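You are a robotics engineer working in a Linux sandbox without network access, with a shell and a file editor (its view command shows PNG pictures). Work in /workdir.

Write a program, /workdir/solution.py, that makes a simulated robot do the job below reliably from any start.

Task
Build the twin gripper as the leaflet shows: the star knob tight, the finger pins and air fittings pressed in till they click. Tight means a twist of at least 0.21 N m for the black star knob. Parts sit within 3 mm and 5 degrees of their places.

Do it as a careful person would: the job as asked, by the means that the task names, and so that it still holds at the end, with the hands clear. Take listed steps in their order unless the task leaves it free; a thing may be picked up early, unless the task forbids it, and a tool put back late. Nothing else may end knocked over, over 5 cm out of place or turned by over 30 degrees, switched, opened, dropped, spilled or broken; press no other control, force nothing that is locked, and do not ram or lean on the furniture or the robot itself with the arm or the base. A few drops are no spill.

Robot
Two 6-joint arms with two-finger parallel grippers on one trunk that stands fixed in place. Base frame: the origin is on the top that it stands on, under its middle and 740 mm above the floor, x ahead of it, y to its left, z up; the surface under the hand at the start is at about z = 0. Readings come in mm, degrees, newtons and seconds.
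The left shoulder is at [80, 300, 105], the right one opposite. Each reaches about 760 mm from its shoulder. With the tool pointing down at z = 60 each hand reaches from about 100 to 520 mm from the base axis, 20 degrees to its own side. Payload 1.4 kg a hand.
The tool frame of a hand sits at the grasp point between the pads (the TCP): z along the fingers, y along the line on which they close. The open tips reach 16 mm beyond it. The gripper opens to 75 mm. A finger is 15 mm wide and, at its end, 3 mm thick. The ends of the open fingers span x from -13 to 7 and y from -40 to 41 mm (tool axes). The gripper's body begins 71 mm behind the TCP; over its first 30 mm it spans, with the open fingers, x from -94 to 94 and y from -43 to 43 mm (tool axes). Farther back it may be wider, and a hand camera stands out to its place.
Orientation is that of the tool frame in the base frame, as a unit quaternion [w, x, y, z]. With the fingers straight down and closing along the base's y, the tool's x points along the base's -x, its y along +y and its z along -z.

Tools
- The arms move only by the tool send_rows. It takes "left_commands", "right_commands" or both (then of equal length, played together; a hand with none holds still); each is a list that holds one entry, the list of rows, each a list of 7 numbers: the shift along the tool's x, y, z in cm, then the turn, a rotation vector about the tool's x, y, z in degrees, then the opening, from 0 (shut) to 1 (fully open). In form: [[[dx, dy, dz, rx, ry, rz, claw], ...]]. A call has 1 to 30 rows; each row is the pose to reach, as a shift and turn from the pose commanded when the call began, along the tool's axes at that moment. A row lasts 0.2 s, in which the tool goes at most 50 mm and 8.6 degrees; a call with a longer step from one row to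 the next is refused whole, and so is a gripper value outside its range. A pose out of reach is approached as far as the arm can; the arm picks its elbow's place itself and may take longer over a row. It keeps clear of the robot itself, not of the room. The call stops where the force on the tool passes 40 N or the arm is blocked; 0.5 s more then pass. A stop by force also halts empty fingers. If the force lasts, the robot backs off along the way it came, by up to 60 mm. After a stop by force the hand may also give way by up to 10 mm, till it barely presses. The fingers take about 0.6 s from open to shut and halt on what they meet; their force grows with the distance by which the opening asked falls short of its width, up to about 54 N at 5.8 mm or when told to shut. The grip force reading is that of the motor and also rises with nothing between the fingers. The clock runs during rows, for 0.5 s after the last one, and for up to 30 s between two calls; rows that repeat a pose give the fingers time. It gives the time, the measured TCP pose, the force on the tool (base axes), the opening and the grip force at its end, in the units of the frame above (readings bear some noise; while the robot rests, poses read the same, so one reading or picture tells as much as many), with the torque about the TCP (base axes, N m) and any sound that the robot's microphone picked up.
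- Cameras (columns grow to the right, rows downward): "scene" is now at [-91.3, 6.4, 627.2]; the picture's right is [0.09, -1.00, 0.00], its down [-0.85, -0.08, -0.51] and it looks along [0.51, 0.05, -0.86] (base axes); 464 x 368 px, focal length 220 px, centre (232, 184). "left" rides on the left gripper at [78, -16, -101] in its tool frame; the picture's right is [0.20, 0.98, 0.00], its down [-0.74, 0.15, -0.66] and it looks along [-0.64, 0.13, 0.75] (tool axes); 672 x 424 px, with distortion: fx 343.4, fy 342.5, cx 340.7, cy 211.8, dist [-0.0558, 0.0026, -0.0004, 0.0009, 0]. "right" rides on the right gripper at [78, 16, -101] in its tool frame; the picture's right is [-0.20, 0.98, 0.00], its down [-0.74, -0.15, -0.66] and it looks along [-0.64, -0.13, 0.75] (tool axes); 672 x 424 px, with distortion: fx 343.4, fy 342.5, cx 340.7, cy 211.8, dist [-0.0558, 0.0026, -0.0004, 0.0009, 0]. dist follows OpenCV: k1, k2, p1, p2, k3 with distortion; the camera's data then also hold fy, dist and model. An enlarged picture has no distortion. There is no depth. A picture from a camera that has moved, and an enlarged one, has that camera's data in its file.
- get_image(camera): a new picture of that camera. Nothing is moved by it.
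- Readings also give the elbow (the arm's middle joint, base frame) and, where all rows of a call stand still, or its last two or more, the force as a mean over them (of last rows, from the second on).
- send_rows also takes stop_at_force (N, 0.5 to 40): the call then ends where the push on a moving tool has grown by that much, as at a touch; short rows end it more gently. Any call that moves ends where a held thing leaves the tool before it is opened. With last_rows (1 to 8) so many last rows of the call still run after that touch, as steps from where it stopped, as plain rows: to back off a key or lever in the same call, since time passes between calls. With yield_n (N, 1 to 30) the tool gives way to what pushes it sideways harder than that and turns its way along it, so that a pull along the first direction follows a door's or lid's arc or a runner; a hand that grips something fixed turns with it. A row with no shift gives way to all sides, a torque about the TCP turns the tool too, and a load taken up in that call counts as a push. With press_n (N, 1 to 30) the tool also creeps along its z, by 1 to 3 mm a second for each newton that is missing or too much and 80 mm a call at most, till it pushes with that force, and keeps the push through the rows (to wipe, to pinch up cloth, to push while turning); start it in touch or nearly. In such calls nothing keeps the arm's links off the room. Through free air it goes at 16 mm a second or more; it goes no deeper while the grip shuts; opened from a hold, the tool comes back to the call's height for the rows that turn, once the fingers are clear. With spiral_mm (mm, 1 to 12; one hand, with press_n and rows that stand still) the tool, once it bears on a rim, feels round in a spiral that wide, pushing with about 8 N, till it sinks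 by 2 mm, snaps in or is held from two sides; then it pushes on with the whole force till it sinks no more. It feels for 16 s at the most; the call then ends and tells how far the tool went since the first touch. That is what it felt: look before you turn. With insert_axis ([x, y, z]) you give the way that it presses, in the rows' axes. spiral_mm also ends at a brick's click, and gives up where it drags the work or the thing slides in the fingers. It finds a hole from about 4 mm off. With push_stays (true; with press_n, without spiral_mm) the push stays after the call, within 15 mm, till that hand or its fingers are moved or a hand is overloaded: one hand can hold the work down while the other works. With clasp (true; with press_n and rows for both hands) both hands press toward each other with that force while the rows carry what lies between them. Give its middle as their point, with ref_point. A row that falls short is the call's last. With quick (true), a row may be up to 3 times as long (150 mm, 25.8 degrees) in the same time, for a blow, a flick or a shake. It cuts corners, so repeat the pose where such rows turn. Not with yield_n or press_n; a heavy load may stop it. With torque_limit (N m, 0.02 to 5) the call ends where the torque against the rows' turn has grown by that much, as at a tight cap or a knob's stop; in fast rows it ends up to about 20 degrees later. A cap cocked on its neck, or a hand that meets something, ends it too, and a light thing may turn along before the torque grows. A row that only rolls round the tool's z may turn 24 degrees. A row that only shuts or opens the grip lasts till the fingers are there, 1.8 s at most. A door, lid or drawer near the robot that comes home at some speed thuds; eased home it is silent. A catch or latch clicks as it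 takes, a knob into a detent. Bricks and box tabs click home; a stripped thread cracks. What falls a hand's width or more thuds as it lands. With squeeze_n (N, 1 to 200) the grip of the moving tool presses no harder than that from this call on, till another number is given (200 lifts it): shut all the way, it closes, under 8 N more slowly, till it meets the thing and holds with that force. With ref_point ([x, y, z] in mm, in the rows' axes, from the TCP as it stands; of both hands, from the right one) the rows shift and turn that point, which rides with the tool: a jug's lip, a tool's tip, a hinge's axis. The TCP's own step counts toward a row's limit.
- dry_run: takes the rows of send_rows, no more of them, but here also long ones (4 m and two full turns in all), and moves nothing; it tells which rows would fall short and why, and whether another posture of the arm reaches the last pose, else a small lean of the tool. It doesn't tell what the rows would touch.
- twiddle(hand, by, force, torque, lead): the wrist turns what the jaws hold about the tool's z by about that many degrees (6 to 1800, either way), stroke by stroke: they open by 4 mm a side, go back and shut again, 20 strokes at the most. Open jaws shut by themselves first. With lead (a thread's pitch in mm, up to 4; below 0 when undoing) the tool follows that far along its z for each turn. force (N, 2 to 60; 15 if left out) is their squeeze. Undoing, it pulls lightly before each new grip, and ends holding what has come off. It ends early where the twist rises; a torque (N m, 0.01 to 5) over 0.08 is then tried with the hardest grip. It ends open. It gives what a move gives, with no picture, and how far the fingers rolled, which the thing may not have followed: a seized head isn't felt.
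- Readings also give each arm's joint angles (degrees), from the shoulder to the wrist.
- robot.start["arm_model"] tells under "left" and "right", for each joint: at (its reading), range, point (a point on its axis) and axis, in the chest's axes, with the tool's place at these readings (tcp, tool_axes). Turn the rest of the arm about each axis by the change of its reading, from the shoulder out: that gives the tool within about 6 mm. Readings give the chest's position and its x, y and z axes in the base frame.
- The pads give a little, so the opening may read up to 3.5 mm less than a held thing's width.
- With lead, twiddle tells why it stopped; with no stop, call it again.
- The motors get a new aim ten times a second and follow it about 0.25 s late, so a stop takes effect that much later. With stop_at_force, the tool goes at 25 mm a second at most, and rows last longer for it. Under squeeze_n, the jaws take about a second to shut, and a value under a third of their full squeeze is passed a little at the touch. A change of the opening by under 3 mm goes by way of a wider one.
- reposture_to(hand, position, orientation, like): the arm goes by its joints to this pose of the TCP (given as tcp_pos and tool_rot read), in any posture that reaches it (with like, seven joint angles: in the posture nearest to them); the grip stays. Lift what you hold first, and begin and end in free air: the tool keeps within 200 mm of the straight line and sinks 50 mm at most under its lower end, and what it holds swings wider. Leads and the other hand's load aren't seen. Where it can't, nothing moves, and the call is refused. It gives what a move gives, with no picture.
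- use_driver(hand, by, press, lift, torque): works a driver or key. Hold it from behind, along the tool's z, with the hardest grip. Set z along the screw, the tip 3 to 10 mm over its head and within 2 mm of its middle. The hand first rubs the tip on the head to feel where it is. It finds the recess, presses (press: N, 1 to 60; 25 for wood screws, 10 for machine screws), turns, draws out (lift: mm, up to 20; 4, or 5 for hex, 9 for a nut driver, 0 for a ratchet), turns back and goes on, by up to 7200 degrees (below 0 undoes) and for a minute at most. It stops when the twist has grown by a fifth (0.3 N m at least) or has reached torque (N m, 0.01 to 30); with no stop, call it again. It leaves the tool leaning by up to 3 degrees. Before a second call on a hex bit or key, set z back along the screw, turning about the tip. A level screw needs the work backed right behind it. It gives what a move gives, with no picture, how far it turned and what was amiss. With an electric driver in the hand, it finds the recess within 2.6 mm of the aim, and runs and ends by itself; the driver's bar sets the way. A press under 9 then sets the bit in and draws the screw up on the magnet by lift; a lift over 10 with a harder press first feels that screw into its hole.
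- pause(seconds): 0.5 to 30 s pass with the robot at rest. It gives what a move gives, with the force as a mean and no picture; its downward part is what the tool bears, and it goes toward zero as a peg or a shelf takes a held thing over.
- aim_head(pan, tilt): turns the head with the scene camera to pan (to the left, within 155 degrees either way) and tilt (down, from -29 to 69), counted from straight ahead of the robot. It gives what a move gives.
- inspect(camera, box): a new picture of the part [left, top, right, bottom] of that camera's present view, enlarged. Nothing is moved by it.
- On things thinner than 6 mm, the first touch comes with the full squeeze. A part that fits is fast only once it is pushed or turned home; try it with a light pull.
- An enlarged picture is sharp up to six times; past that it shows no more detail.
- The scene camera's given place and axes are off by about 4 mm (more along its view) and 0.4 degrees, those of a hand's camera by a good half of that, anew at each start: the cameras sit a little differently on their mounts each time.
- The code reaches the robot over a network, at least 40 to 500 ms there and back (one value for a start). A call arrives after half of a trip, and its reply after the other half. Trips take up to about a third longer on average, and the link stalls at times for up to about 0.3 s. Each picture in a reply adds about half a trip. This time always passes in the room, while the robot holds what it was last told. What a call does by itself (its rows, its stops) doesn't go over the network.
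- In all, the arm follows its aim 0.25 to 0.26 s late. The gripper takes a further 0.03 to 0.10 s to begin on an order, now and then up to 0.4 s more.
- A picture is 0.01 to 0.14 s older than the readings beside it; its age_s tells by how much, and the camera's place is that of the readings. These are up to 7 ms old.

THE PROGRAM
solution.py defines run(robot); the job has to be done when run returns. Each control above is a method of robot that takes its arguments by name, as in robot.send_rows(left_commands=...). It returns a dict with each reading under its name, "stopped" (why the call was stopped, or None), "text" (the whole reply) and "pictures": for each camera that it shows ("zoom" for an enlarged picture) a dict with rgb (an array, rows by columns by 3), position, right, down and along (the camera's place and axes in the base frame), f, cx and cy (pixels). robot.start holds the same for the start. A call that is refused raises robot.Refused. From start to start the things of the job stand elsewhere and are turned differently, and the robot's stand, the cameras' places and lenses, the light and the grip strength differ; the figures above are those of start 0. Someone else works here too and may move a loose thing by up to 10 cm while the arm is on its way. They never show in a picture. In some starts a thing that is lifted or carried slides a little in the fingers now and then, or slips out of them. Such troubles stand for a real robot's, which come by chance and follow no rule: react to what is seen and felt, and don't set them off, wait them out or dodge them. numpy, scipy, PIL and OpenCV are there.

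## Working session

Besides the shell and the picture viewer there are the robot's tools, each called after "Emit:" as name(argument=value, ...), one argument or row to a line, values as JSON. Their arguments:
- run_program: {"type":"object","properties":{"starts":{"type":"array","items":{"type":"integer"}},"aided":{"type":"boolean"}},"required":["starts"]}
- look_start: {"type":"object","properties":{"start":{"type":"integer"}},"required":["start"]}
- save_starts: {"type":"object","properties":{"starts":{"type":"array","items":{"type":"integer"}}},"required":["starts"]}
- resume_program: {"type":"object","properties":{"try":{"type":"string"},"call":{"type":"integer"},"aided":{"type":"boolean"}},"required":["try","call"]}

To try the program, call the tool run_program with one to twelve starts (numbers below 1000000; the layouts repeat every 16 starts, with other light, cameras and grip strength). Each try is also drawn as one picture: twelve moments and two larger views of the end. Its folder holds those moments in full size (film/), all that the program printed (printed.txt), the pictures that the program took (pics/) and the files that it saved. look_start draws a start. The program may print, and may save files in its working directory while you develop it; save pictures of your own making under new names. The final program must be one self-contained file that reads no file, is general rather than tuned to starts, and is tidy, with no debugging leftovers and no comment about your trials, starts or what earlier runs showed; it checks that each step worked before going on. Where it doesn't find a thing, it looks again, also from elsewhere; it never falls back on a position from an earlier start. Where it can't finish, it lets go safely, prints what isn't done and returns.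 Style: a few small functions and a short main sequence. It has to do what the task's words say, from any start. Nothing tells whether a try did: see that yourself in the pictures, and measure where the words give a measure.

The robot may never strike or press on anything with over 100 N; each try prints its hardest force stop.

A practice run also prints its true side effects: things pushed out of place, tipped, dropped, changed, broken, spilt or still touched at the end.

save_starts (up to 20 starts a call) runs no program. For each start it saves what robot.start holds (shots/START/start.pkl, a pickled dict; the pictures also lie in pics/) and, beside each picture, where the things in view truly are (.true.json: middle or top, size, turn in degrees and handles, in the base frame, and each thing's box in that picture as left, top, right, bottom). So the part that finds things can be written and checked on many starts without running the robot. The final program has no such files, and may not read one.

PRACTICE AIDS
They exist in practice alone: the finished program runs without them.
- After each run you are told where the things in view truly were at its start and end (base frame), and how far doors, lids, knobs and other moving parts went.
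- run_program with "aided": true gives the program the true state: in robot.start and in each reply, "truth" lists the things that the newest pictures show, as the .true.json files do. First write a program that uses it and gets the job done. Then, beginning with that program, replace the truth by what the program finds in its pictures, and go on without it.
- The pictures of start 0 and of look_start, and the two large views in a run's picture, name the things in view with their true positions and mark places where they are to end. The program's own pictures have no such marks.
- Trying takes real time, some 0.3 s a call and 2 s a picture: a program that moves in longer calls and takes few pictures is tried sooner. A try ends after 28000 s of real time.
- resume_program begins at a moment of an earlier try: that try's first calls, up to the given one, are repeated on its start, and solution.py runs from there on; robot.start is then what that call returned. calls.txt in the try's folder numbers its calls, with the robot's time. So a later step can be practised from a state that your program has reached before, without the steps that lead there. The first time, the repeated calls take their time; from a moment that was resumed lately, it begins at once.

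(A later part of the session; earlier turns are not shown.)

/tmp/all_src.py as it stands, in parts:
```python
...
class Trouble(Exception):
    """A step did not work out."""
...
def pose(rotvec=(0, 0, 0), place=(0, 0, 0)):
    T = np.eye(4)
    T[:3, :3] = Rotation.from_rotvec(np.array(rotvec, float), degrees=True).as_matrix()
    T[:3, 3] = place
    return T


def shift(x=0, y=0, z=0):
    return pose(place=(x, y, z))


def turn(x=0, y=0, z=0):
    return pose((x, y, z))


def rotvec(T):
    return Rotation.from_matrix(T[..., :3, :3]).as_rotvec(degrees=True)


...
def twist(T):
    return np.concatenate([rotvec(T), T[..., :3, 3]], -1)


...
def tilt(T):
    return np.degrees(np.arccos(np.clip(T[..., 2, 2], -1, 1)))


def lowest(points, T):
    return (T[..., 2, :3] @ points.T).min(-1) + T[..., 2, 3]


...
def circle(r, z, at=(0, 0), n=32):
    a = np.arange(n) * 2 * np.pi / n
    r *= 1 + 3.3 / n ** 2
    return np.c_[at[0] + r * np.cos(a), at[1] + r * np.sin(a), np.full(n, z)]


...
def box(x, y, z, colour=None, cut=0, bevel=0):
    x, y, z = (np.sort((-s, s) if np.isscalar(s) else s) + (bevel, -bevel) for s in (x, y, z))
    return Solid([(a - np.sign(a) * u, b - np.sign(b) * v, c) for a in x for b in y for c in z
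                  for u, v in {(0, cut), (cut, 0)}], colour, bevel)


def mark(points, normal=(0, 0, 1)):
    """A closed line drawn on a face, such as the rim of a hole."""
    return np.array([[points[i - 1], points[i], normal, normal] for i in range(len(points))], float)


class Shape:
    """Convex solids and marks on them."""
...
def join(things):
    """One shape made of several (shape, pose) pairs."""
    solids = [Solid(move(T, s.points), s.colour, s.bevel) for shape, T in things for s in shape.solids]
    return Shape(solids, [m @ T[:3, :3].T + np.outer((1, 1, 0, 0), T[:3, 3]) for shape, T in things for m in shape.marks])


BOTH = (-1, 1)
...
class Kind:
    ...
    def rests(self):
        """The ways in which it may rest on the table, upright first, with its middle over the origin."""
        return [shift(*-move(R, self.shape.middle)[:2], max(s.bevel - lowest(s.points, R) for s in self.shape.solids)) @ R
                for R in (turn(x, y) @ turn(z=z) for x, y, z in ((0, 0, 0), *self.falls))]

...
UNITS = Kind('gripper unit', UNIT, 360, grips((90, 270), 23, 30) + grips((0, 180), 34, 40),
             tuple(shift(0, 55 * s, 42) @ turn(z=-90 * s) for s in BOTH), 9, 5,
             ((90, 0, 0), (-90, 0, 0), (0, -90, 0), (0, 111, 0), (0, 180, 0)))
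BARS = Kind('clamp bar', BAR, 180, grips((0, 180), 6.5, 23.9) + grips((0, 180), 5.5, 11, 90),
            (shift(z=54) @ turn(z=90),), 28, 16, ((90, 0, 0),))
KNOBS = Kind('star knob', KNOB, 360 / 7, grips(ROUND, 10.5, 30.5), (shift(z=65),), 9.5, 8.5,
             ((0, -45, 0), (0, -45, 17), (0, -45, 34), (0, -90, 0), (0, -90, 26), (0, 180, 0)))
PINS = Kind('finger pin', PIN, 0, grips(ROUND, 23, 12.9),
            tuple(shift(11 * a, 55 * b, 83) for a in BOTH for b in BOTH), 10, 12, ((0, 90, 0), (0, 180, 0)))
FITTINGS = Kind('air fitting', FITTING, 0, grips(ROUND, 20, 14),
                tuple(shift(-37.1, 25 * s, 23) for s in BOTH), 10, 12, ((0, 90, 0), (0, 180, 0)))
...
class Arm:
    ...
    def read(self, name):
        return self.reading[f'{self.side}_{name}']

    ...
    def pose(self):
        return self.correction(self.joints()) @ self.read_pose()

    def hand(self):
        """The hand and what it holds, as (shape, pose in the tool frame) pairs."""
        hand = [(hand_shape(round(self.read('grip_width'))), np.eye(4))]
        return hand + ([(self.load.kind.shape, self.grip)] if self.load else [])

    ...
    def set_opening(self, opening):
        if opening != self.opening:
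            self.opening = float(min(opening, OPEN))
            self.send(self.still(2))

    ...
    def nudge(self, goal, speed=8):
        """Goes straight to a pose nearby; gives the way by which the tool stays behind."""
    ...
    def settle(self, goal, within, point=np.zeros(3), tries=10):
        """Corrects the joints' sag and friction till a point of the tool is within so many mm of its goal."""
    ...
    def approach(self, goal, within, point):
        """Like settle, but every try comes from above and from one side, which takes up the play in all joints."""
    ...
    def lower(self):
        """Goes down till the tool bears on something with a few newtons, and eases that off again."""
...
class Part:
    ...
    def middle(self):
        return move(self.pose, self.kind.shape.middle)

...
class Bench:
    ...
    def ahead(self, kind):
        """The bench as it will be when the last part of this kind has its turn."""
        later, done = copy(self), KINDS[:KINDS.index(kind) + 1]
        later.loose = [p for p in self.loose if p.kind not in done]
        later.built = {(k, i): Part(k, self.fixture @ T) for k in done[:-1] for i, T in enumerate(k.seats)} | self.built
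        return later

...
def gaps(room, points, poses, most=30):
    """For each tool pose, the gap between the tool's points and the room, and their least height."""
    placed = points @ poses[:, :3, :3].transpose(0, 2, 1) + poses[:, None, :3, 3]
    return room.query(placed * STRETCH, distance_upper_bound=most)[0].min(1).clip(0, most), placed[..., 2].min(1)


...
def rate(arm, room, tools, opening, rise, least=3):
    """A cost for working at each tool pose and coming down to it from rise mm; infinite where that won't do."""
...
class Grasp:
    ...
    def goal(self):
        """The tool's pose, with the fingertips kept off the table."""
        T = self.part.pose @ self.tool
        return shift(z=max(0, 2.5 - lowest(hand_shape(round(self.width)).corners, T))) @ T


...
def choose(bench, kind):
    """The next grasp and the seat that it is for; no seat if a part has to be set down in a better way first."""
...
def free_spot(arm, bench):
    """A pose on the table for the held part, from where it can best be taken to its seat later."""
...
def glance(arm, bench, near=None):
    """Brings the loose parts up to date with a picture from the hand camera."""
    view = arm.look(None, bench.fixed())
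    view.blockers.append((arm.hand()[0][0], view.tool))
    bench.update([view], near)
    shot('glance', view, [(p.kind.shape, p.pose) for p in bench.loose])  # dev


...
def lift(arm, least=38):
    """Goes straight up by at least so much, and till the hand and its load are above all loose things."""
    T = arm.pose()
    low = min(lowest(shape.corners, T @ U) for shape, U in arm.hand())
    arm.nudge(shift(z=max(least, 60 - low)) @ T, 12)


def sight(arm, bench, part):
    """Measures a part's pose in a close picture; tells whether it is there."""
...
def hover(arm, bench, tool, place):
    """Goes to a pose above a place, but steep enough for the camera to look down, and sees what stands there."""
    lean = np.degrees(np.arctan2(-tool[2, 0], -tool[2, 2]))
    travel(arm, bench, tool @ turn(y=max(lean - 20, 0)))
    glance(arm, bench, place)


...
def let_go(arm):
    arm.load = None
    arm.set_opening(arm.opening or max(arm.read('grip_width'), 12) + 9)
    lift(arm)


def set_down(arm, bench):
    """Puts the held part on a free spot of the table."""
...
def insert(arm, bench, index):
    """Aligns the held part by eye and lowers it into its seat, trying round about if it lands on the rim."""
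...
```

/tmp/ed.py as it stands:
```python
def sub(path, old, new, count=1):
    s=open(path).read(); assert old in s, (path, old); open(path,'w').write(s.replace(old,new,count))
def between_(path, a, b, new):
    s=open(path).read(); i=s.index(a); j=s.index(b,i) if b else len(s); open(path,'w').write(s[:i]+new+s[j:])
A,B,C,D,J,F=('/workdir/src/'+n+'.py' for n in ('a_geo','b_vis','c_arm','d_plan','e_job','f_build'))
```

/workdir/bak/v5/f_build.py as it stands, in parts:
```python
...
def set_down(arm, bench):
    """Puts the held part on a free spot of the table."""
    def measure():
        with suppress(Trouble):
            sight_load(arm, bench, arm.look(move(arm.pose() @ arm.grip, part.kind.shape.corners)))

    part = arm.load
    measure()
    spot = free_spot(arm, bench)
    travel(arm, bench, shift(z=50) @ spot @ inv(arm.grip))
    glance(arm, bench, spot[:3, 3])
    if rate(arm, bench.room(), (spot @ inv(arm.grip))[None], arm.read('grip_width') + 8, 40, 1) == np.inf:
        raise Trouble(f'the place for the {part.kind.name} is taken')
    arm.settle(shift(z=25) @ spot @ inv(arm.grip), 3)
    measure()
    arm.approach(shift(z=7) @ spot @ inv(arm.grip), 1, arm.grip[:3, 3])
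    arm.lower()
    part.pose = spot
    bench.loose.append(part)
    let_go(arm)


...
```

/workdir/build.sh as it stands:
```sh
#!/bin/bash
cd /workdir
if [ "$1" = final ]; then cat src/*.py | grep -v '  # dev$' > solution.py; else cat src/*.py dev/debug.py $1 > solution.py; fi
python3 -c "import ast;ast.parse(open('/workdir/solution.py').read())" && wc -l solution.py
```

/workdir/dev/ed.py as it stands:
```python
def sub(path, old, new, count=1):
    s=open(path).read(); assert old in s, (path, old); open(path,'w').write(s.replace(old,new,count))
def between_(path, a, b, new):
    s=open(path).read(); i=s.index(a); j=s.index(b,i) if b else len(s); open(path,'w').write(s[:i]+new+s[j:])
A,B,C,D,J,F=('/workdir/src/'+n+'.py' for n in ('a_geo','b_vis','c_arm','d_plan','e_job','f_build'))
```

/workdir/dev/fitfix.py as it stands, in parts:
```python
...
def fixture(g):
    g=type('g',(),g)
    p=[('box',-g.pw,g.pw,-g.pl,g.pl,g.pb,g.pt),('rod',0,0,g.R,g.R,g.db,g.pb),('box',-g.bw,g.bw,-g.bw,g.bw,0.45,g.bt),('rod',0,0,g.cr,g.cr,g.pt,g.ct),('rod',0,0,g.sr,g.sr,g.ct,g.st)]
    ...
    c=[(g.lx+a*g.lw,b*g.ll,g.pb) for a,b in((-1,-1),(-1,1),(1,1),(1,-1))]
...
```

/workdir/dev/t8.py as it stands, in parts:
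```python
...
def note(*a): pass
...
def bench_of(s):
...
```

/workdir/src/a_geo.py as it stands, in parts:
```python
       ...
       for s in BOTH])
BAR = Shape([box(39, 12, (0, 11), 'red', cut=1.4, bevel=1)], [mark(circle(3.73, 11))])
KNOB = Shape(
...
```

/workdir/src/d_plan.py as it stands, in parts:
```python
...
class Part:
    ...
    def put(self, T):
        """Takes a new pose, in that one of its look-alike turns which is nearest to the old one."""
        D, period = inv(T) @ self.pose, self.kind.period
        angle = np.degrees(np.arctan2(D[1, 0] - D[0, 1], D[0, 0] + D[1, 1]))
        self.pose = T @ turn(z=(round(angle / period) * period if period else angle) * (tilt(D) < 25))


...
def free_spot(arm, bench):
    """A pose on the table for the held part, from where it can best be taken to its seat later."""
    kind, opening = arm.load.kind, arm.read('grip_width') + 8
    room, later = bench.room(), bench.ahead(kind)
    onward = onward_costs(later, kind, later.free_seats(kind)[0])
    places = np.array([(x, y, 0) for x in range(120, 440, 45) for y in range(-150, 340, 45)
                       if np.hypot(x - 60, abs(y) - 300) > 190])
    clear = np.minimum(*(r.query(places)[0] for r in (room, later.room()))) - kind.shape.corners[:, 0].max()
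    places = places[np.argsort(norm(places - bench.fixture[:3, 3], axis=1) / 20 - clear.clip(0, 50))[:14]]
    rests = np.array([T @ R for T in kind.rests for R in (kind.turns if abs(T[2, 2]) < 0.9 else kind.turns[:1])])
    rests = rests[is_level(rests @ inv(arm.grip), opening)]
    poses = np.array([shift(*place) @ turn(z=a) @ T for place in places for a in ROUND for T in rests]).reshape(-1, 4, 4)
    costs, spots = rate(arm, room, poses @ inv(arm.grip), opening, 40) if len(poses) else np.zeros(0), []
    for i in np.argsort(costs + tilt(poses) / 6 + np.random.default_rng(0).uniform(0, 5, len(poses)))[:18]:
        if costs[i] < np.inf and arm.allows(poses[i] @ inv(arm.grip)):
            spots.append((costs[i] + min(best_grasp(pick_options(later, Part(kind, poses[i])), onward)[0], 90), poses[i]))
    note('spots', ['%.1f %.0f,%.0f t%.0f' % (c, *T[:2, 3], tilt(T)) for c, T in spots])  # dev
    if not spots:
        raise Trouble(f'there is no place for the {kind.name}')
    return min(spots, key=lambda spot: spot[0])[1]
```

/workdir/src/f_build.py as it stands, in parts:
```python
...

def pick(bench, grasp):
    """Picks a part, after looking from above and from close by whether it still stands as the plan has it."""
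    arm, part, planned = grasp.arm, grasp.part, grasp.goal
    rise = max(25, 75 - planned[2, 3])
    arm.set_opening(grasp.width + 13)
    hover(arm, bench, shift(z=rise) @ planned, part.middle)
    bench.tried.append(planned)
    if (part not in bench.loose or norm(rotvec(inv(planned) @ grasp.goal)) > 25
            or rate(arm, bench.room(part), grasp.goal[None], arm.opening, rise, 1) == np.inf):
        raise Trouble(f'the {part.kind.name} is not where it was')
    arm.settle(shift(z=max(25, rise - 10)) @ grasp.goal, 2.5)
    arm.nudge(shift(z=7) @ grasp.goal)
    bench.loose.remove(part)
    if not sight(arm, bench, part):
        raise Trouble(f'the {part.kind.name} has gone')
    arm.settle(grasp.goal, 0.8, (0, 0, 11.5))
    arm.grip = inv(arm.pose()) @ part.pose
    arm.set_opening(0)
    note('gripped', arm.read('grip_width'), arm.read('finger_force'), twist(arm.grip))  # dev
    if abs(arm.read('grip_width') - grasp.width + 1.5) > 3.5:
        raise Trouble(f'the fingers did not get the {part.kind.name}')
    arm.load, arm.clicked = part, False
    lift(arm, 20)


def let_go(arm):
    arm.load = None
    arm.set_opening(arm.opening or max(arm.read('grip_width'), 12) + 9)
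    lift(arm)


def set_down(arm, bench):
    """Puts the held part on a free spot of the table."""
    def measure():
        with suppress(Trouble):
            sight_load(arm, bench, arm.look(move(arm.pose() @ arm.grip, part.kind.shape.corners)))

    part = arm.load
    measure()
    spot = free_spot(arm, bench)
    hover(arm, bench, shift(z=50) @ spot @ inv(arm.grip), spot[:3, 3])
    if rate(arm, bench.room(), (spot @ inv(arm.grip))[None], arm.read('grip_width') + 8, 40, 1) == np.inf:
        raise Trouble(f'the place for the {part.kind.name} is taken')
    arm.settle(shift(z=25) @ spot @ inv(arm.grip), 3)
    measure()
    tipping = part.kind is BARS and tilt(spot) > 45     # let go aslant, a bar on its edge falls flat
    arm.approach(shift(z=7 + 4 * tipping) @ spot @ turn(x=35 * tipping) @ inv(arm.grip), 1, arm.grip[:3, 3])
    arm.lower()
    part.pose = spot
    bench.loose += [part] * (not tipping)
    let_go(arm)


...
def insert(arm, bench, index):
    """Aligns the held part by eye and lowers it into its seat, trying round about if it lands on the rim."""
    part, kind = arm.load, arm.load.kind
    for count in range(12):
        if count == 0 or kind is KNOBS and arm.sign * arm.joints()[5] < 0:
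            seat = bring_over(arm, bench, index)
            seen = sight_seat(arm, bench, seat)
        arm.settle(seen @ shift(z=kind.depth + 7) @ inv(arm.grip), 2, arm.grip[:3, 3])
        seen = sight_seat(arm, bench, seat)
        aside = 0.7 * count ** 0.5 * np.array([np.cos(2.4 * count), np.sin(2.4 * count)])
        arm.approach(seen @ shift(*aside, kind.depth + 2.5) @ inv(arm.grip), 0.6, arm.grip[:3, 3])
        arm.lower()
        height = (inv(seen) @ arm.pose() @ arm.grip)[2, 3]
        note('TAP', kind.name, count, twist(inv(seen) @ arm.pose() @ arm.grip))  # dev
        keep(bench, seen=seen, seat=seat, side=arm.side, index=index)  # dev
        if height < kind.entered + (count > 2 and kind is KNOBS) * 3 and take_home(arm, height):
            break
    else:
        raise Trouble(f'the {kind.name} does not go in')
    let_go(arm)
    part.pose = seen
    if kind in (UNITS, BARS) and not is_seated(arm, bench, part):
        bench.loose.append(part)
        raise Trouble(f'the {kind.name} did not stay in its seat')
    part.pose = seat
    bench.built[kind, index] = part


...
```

View /tmp/lay.png

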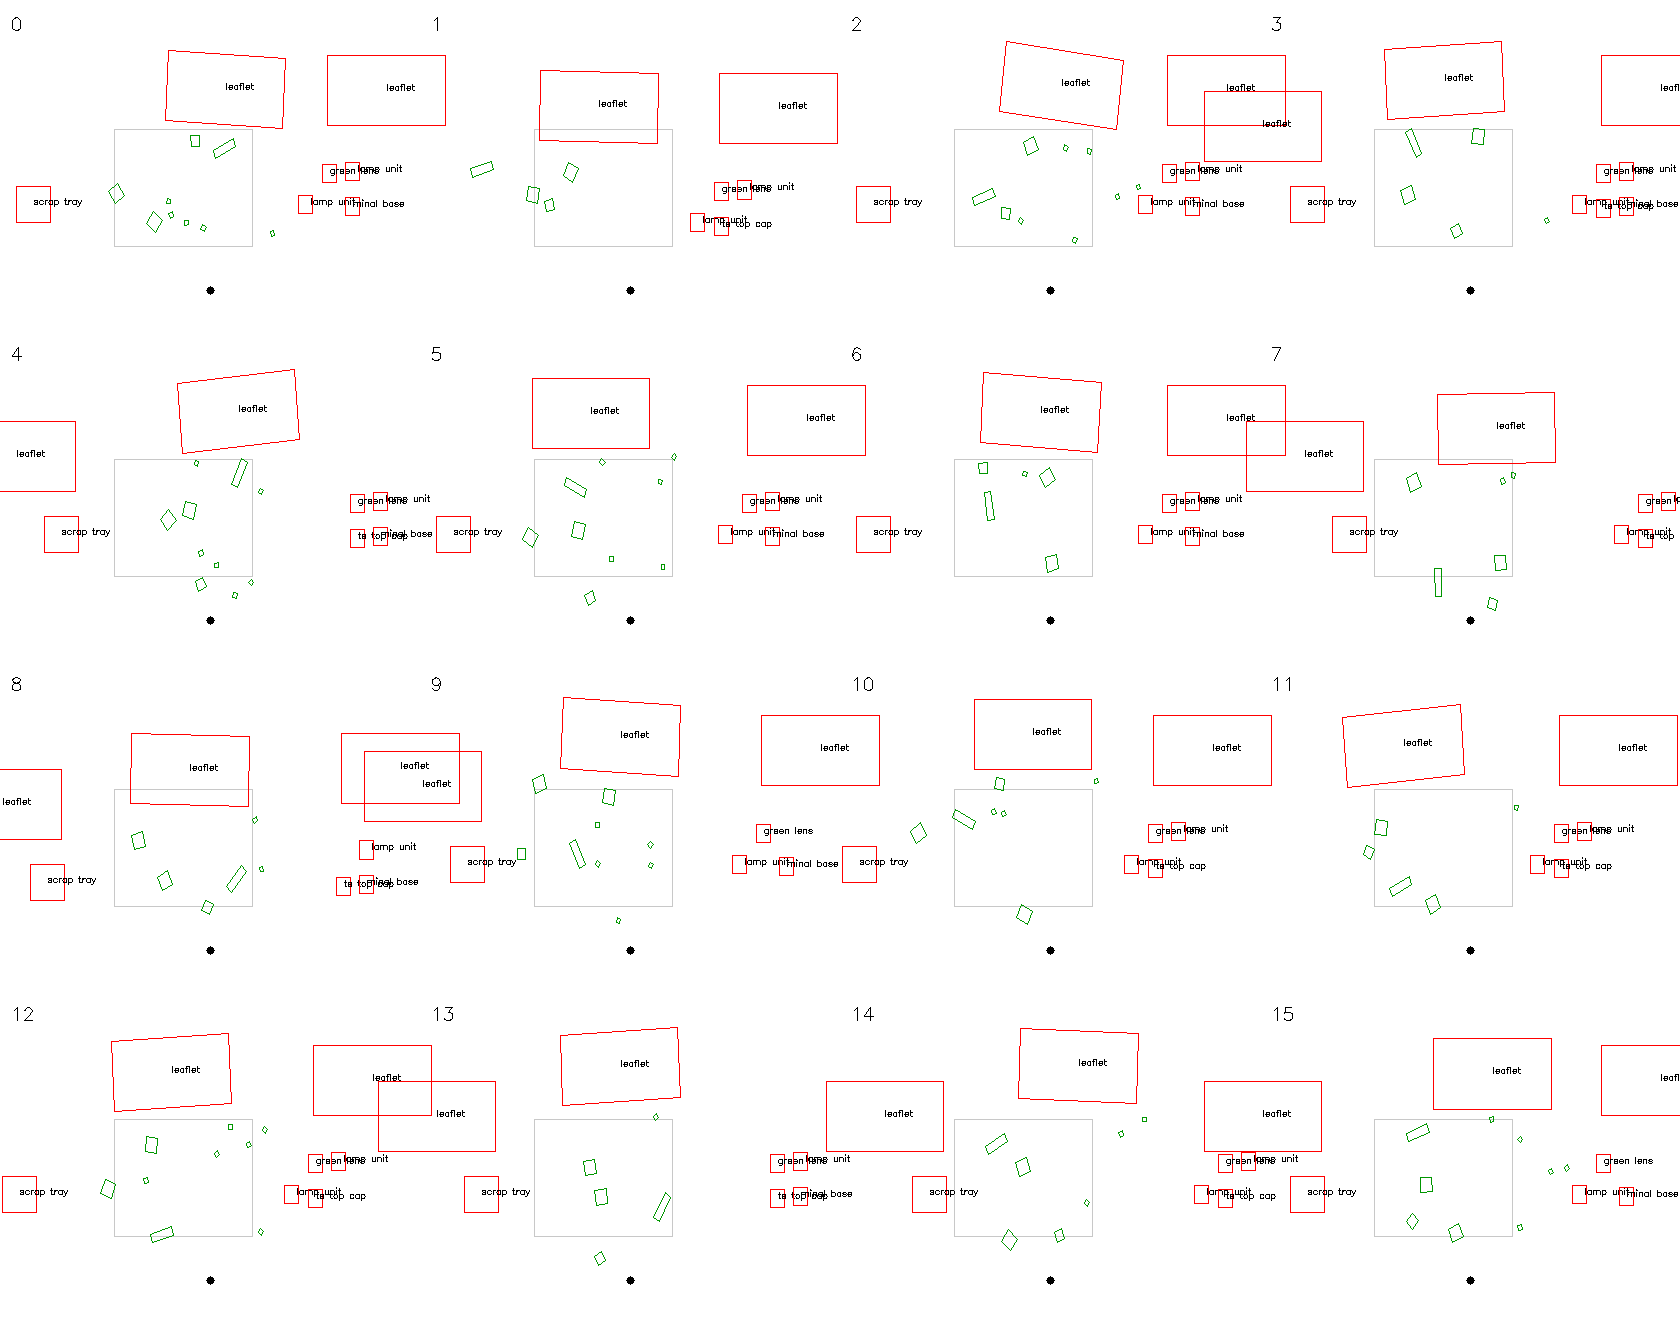

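```bash
cd /workdir; cat dev/t8.py; ls dev states | tr '\n' ' '
```

```text
exec(open('/workdir/dev/lib.py').read())
import sys
def note(*a): pass
FX=pickle.load(open('/workdir/dev/fix16.pkl','rb'))
def bench_of(s):
    st,P=survey_log(s); F=FX[s]
    class R:
        start=st
        def dry_run(**k): return {'text':'every row'}
    b=Bench(R); b.fixture=shift(F[0,3],F[1,3])
    V=lambda p,bl=():View(p,shift(z=-F[2,3])@camera_pose(p),bl)
    q,LF=scan(V(P['all']),LEAFLET,[shift(x,y)@turn(z=a) for x in(370,430,490) for y in range(-200,300,50) for a in(-6,0,6)],12)
    b.furniture+=[(LEAFLET,LF),(HOLDERS[0],b.fixture@shift(40,-205)),(HOLDERS[1],b.fixture@shift(-55,-185))]
    t=time.time()
    b.update([V(P[f't{i}'],b.things()) for i in range(6)]); b.t=time.time()-t
    return b
if __name__=='__main__':
  for s in map(int,sys.argv[1:]):
    b=bench_of(s); o=[]; t=time.time()
    o.append('FALLEN '+str([p.kind.name for p in b.loose if tilt(p.pose)>20]) if any(tilt(p.pose)>20 for p in b.loose) else '')
    for p in [p for p in b.loose if norm(p.middle-b.fixture[:3,3])<220]:
        l=min([g.cost for g in pick_options(b.ahead(p.kind),p)],default=np.inf)
        if l>6: o.append('ahead %s(%.0f,%.0f) now %.1f later %.1f'%(p.kind.name[-3:],*(p.middle-b.fixture[:3,3])[:2],min([g.cost for g in pick_options(b,p)],default=np.inf),l))
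    for k in KINDS:
        while b.free_seats(k):
            try: g,i=choose(b,k)
            except Trouble as e:
                o.append(str(e)); i=b.free_seats(k)[0]; b.built[k,i]=Part(k,b.fixture@k.seats[i]); continue
            p=g.part; b.loose.remove(p)
            if i is None:
                o.append(f"RELAY {p.kind.name[-3:]} {g.style[0][0]}{g.style[1]}({p.middle[0]:.0f},{p.middle[1]:.0f}) {g.cost:.1f}"); i=b.free_seats(k)[0]
            else: o.append(f"{k.name[-3:]} {g.style[0][0]}{g.style[1]}:{g.cost:.1f}+{onward_costs(b,k,i)[g.style]:.1f}")
            b.built[k,i]=Part(k,b.fixture@k.seats[i])
    print(s,' | '.join(o),round(b.t),round(time.time()-t),flush=True)
dev: an4.py armerr.py armerr2.py ba0.py basic.py collect.py debug.py drop.py ed.py exp1.py exp2.py exp3.py exp4.py fitdims.py fitfing.py fitfix.py fitparts.py fix16.pkl fixviews.pkl kin.py lib.py mont.py n.sh replay.py resume.py show.py st.py t1.py t10.py t11.py t2.py t3.py t4.py t5.py t6.py t7.py t8.py t9.py tape.py taps.py tr.sh vis0.py vis1.py x1.py x_dry.py x_ilc.py x_knob.py x_knob2.py x_tap.py x_wig.py  states: 014_140.pkl 014_174.pkl col_014_start5.pkl col_017_start16.pkl col_017_start17.pkl col_017_start19.pkl col_017_start20.pkl col_017_start22.pkl col_017_start23.pkl col_017_start24.pkl col_017_start25.pkl col_017_start26.pkl col_017_start27.pkl col_017_start28.pkl 
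```

```bash
cd /workdir; cat > /tmp/e.py <<'E'
exec(open('/workdir/dev/ed.py').read())
sub(A,"BAR = Shape([box(39, 12, (0, 11), 'red', cut=1.4, bevel=1)], [mark(circle(3.73, 11))])",
"BAR = Shape([box(39, 12, (0, 11), 'red', cut=1.4, bevel=1)], [mark(circle(3.73, 11)), mark(circle(3.73, 0), (0, 0, -1))])")
sub(D,'''        D, period = inv(T) @ self.pose, self.kind.period
''','''        if self.kind is BARS and T[:3, 2] @ self.pose[:3, 2] < -0.5:
            T = T @ shift(z=11) @ turn(x=180)
        D, period = inv(T) @ self.pose, self.kind.period
''')
between_(D,"    places = places[np.argsort(norm(places","    rests = np.array(","    places = places[clear >= min(28, np.median(clear))]\n")
sub(D,"""    for i in np.argsort(costs + tilt(poses) / 6 + np.random.default_rng(0).uniform(0, 5, len(poses)))[:18]:
""","""    for i in np.argsort(costs + tilt(poses) / 6 + np.random.default_rng(0).uniform(0, 5, len(poses)))[:18]:
""")
between_(F,"def pick(bench, grasp):","def let_go(arm):",'''def reach_for(bench, grasp):
    """Puts the open fingers round a part, after looking from above and from close by whether it still stands there."""
    arm, part, planned = grasp.arm, grasp.part, grasp.goal
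    rise = max(25, 75 - planned[2, 3])
    arm.set_opening(grasp.width + 13)
    hover(arm, bench, shift(z=rise) @ planned, part.middle)
    bench.tried.append(planned)
    if (part not in bench.loose or norm(rotvec(inv(planned) @ grasp.goal)) > 25
            or rate(arm, bench.room(part), grasp.goal[None], arm.opening, rise, 1) == np.inf):
        raise Trouble(f'the {part.kind.name} is not where it was')
    arm.settle(shift(z=max(25, rise - 10)) @ grasp.goal, 2.5)
    arm.nudge(shift(z=7) @ grasp.goal)
    bench.loose.remove(part)
    if not sight(arm, bench, part):
        raise Trouble(f'the {part.kind.name} has gone')
    arm.settle(grasp.goal, 0.8, (0, 0, 11.5))


def pick(bench, grasp):
    arm, part = grasp.arm, grasp.part
    reach_for(bench, grasp)
    arm.grip = inv(arm.pose()) @ part.pose
    arm.set_opening(0)
    note('gripped', arm.read('grip_width'), arm.read('finger_force'), twist(arm.grip))  # dev
    if abs(arm.read('grip_width') - grasp.width + 1.5) > 3.5:
        raise Trouble(f'the fingers did not get the {part.kind.name}')
    arm.load, arm.clicked = part, False
    lift(arm, 20)


def topple(bench, grasp):
    """Tips over a part that stands on a narrow side, with a finger and toward where there is more room."""
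    arm = grasp.arm
    reach_for(bench, grasp)
    arm.nudge(shift(z=8) @ grasp.goal, 3)
    ends = shift(z=8) @ grasp.goal @ np.array([shift(y=21 * s) for s in BOTH])
    arm.nudge(ends[gaps(bench.room(), arm.hand()[0][0].skin, ends)[0].argmax()], 4)
    lift(arm)
    glance(arm, bench, grasp.part.middle)


''')
between_(F,"    tipping = part.kind is BARS","    let_go(arm)\n\n\ndef roll",'''    arm.approach(shift(z=7) @ spot @ inv(arm.grip), 1, arm.grip[:3, 3])
    arm.lower()
    part.pose = spot
    bench.loose.append(part)
''')
sub(F,'''        pick(bench, grasp)
        if index is None:
            set_down(grasp.arm, bench)
        else:
            insert(grasp.arm, bench, index)
''','''        if grasp.part.kind is BARS and tilt(grasp.part.pose) > 45:
            topple(bench, grasp)
        elif index is None:
            pick(bench, grasp)
            set_down(grasp.arm, bench)
        else:
            pick(bench, grasp)
            insert(grasp.arm, bench, index)
''')
sub(F,"    for count in range(12):\n        try:","    for count in range(20):\n        try:")
E
python3 /tmp/e.py; ./build.sh; cat dev/lib.py | head -20
cat > dev/t12.py <<'E'
# offline: random fallen parts, counts the relays. usage: t12.py SEED layouts...
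import sys; _a=sys.argv[1:]; sys.argv=sys.argv[:1]
__name__='x'
exec(open('/workdir/dev/t8.py').read())
rng=np.random.default_rng(int(_a[0]))
for s in map(int,_a[1:]):
    b0=bench_of(s)
    for k in (UNITS,KNOBS,PINS,FITTINGS):
        b=b0.ahead(k); b.built=dict(b.built); b.tried=[]; t=time.time()
        for i in range(len(k.seats)-1): b.built[k,i]=Part(k,b.fixture@k.seats[i])
        room=b.room()
        while True:
            p=np.array([rng.uniform(80,430),rng.uniform(-200,330),0])
            if room.query(p)[0]>k.shape.corners[:,0].max()+12 and norm(p-b.fixture[:3,3])<260: break
        r=rng.integers(1,len(k.rests))
        part=Part(k,shift(*p)@turn(z=rng.uniform(0,360))@k.rests[r]); b.loose=b.loose+[part]
        o=[f'{s} {k.name[-4:]} fall{k.falls[r-1]} at {p[:2].round()}']
        for n in range(8):
            try:
                g,i=choose(b,k)
                if i is not None: o.append(f'SEAT {g.style[0][0]}{g.style[1]} {g.cost:.1f}'); break
                arm=g.arm; b.tried.append(g.goal); b.loose.remove(g.part); arm.load=g.part; arm.grip=inv(g.goal)@g.part.pose
                arm.reading=dict(arm.reading); arm.reading[arm.side+'_grip_width']=g.width
                T=free_spot(arm,b); g.part.pose=T; arm.load=None; b.loose.append(g.part)
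                o.append(f'{"" if g.part is part else "OTHER "}{g.style[0][0]}{g.style[1]}/{g.width:.0f}:{g.cost:.1f}->({T[0,3]:.0f},{T[1,3]:.0f})t{tilt(T):.0f}')
            except Trouble as e:
                o.append('TROUBLE '+str(e)); 
                for a in b.arms: a.load=None
                break
        print(' | '.join(o),round(time.time()-t),flush=True)
E
(OMP_NUM_THREADS=1 timeout 560 python3 dev/t12.py 1 0 2 4 6 > /tmp/o1.txt 2>&1 &) ; OMP_NUM_THREADS=1 timeout 560 python3 dev/t12.py 2 1 3 5 7 > /tmp/o2.txt 2>&1; cat /tmp/o1.txt /tmp/o2.txt
```

```text
1544 solution.py
import glob,pickle,json,time
from PIL import Image
src=''.join(open(f).read() for f in sorted(glob.glob('/workdir/src/*.py')))
open('/tmp/all_src.py','w').write(src); exec(compile(src,'/tmp/all_src.py','exec'))
np.set_printoptions(linewidth=200,suppress=True,precision=2)
def survey_log(s):
    L=pickle.load(open(glob.glob(f'/workdir/runs/00[89]_start{s}')[0]+'/log.pkl','rb')); return L['start'],{l['tag']:l['pic'] for l in L['log']}
def truth(s,all=False):
    T={}
    for st in (s%16,s%16+16):
      for f in glob.glob(f'/workdir/shots/{st}/pics/*.true.json'):
        for t in json.load(open(f))['things']:
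            n=t['name']
            if all or any(k in n for k in('gripper unit','bar','knob','pin','fitting')): T[(n if all else n.split()[-1],tuple(t['centre'][:2]))]=t['yaw']
    return T
def draw(v,items,scale=2,gamma=.7,blockers=()):
    im=cv2.resize((255*(v.rgb/255)**gamma).astype(np.uint8),None,fx=scale,fy=scale,interpolation=cv2.INTER_CUBIC)
    for shape,T in items:
        for x,y in (v.outline(shape,T,blockers)[1]+.5)*scale-.5: cv2.circle(im,(int(x*16),int(y*16)),8,(0,255,0),-1,cv2.LINE_AA,4)
    return im
0 unit fall(90, 0, 0) at [259. 304.] | l-105/30:1.1->(319,227)t90 | r-45/30:3.6->(396,-150)t0 | SEAT r20 1.3 18
0 knob fall(0, -45, 0) at [370.  17.] | l40/30:0.5->(435,255)t0 | SEAT l0 0.2 57
0  pin fall(0, 180, 0) at [ 90. 199.] | l140/13:6.8->(390,48)t90 | SEAT r-50 2.8 14
0 ting fall(0, 180, 0) at [356. -39.] | r-175/14:0.1->(165,-60)t180 | r-180/14:0.1->(165,-15)t180 | r-180/14:0.1->(165,-60)t180 | r-180/14:0.1->(165,30)t180 | l-180/14:0.1->(345,300)t180 | l-180/14:0.1->(345,255)t180 | l-180/14:0.1->(300,210)t180 | l-180/14:0.1->(345,210)t180 272
2 unit fall(0, 180, 0) at [127.  14.] | r-180/30:0.5->(161,-19)t180 | r-135/30:3.9->(185,-7)t90 | r55/30:3.5->(396,165)t0 | SEAT l0 0.5 26
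2 knob fall(0, -45, 17) at [250. 320.] | l-40/30:3.1->(300,299)t0 | SEAT l0 0.1 40
2  pin fall(0, 90, 0) at [ 177. -115.] | l-45/13:9.0->(300,210)t0 | SEAT l0 0.1 23
1 unit fall(0, -90, 0) at [151. 269.] | OTHER l-10/30:0.4->(165,76)t0 | TROUBLE the gripper unit cannot be reached 55
1 knob fall(0, -90, 26) at [382.  32.] | l-75/30:0.6->(345,293)t45 | SEAT l0 5.6 38
1  pin fall(0, 90, 0) at [295. 240.] | l-105/13:0.9->(350,228)t90 | SEAT r-50 2.7 13
1 ting fall(0, 90, 0) at [199.  77.] | l-95/14:0.4->(345,150)t90 | SEAT l-40 4.7 16
3 unit fall(0, -90, 0) at [ 115. -180.] | r60/40:7.3->(390,261)t0 | SEAT l0 0.1 8
3 knob fall(0, -90, 26) at [394. 243.] | l80/30:0.6->(388,82)t45 | SEAT r0 3.5 33
3  pin fall(0, 90, 0) at [421. 114.] | SEAT l-65 1.1 2
```

```bash
cd /workdir; cat > /tmp/e.py <<'E'
exec(open('/workdir/dev/ed.py').read())
between_(F,"def topple(bench, grasp):","def let_go(arm):",'''def topple(bench, grasp):
    """Tips over a part that stands on a narrow side, with a finger and toward where there is more room."""
    arm, part = grasp.arm, grasp.part
    reach_for(bench, grasp)
    raised = shift(z=1.4 * part.middle[2] - lowest(arm.hand()[0][0].corners, grasp.goal)) @ grasp.goal
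    ends = raised @ np.array([shift(y=21 * s) for s in BOTH])
    arm.nudge(raised, 3)
    arm.nudge(ends[gaps(bench.room(), arm.hand()[0][0].skin, ends)[0].argmax()], 4)
    lift(arm)
    glance(arm, bench, part.middle)


''')
sub(F,"        if grasp.part.kind is BARS and tilt(grasp.part.pose) > 45:\n","        if tilt(grasp.part.pose) > {BARS: 45, PINS: 135, FITTINGS: 135}.get(grasp.part.kind, 180):\n")
E
python3 /tmp/e.py; ./build.sh; mkdir -p bak/v6; cp src/*.py bak/v6/
```

```text
1545 solution.py
```

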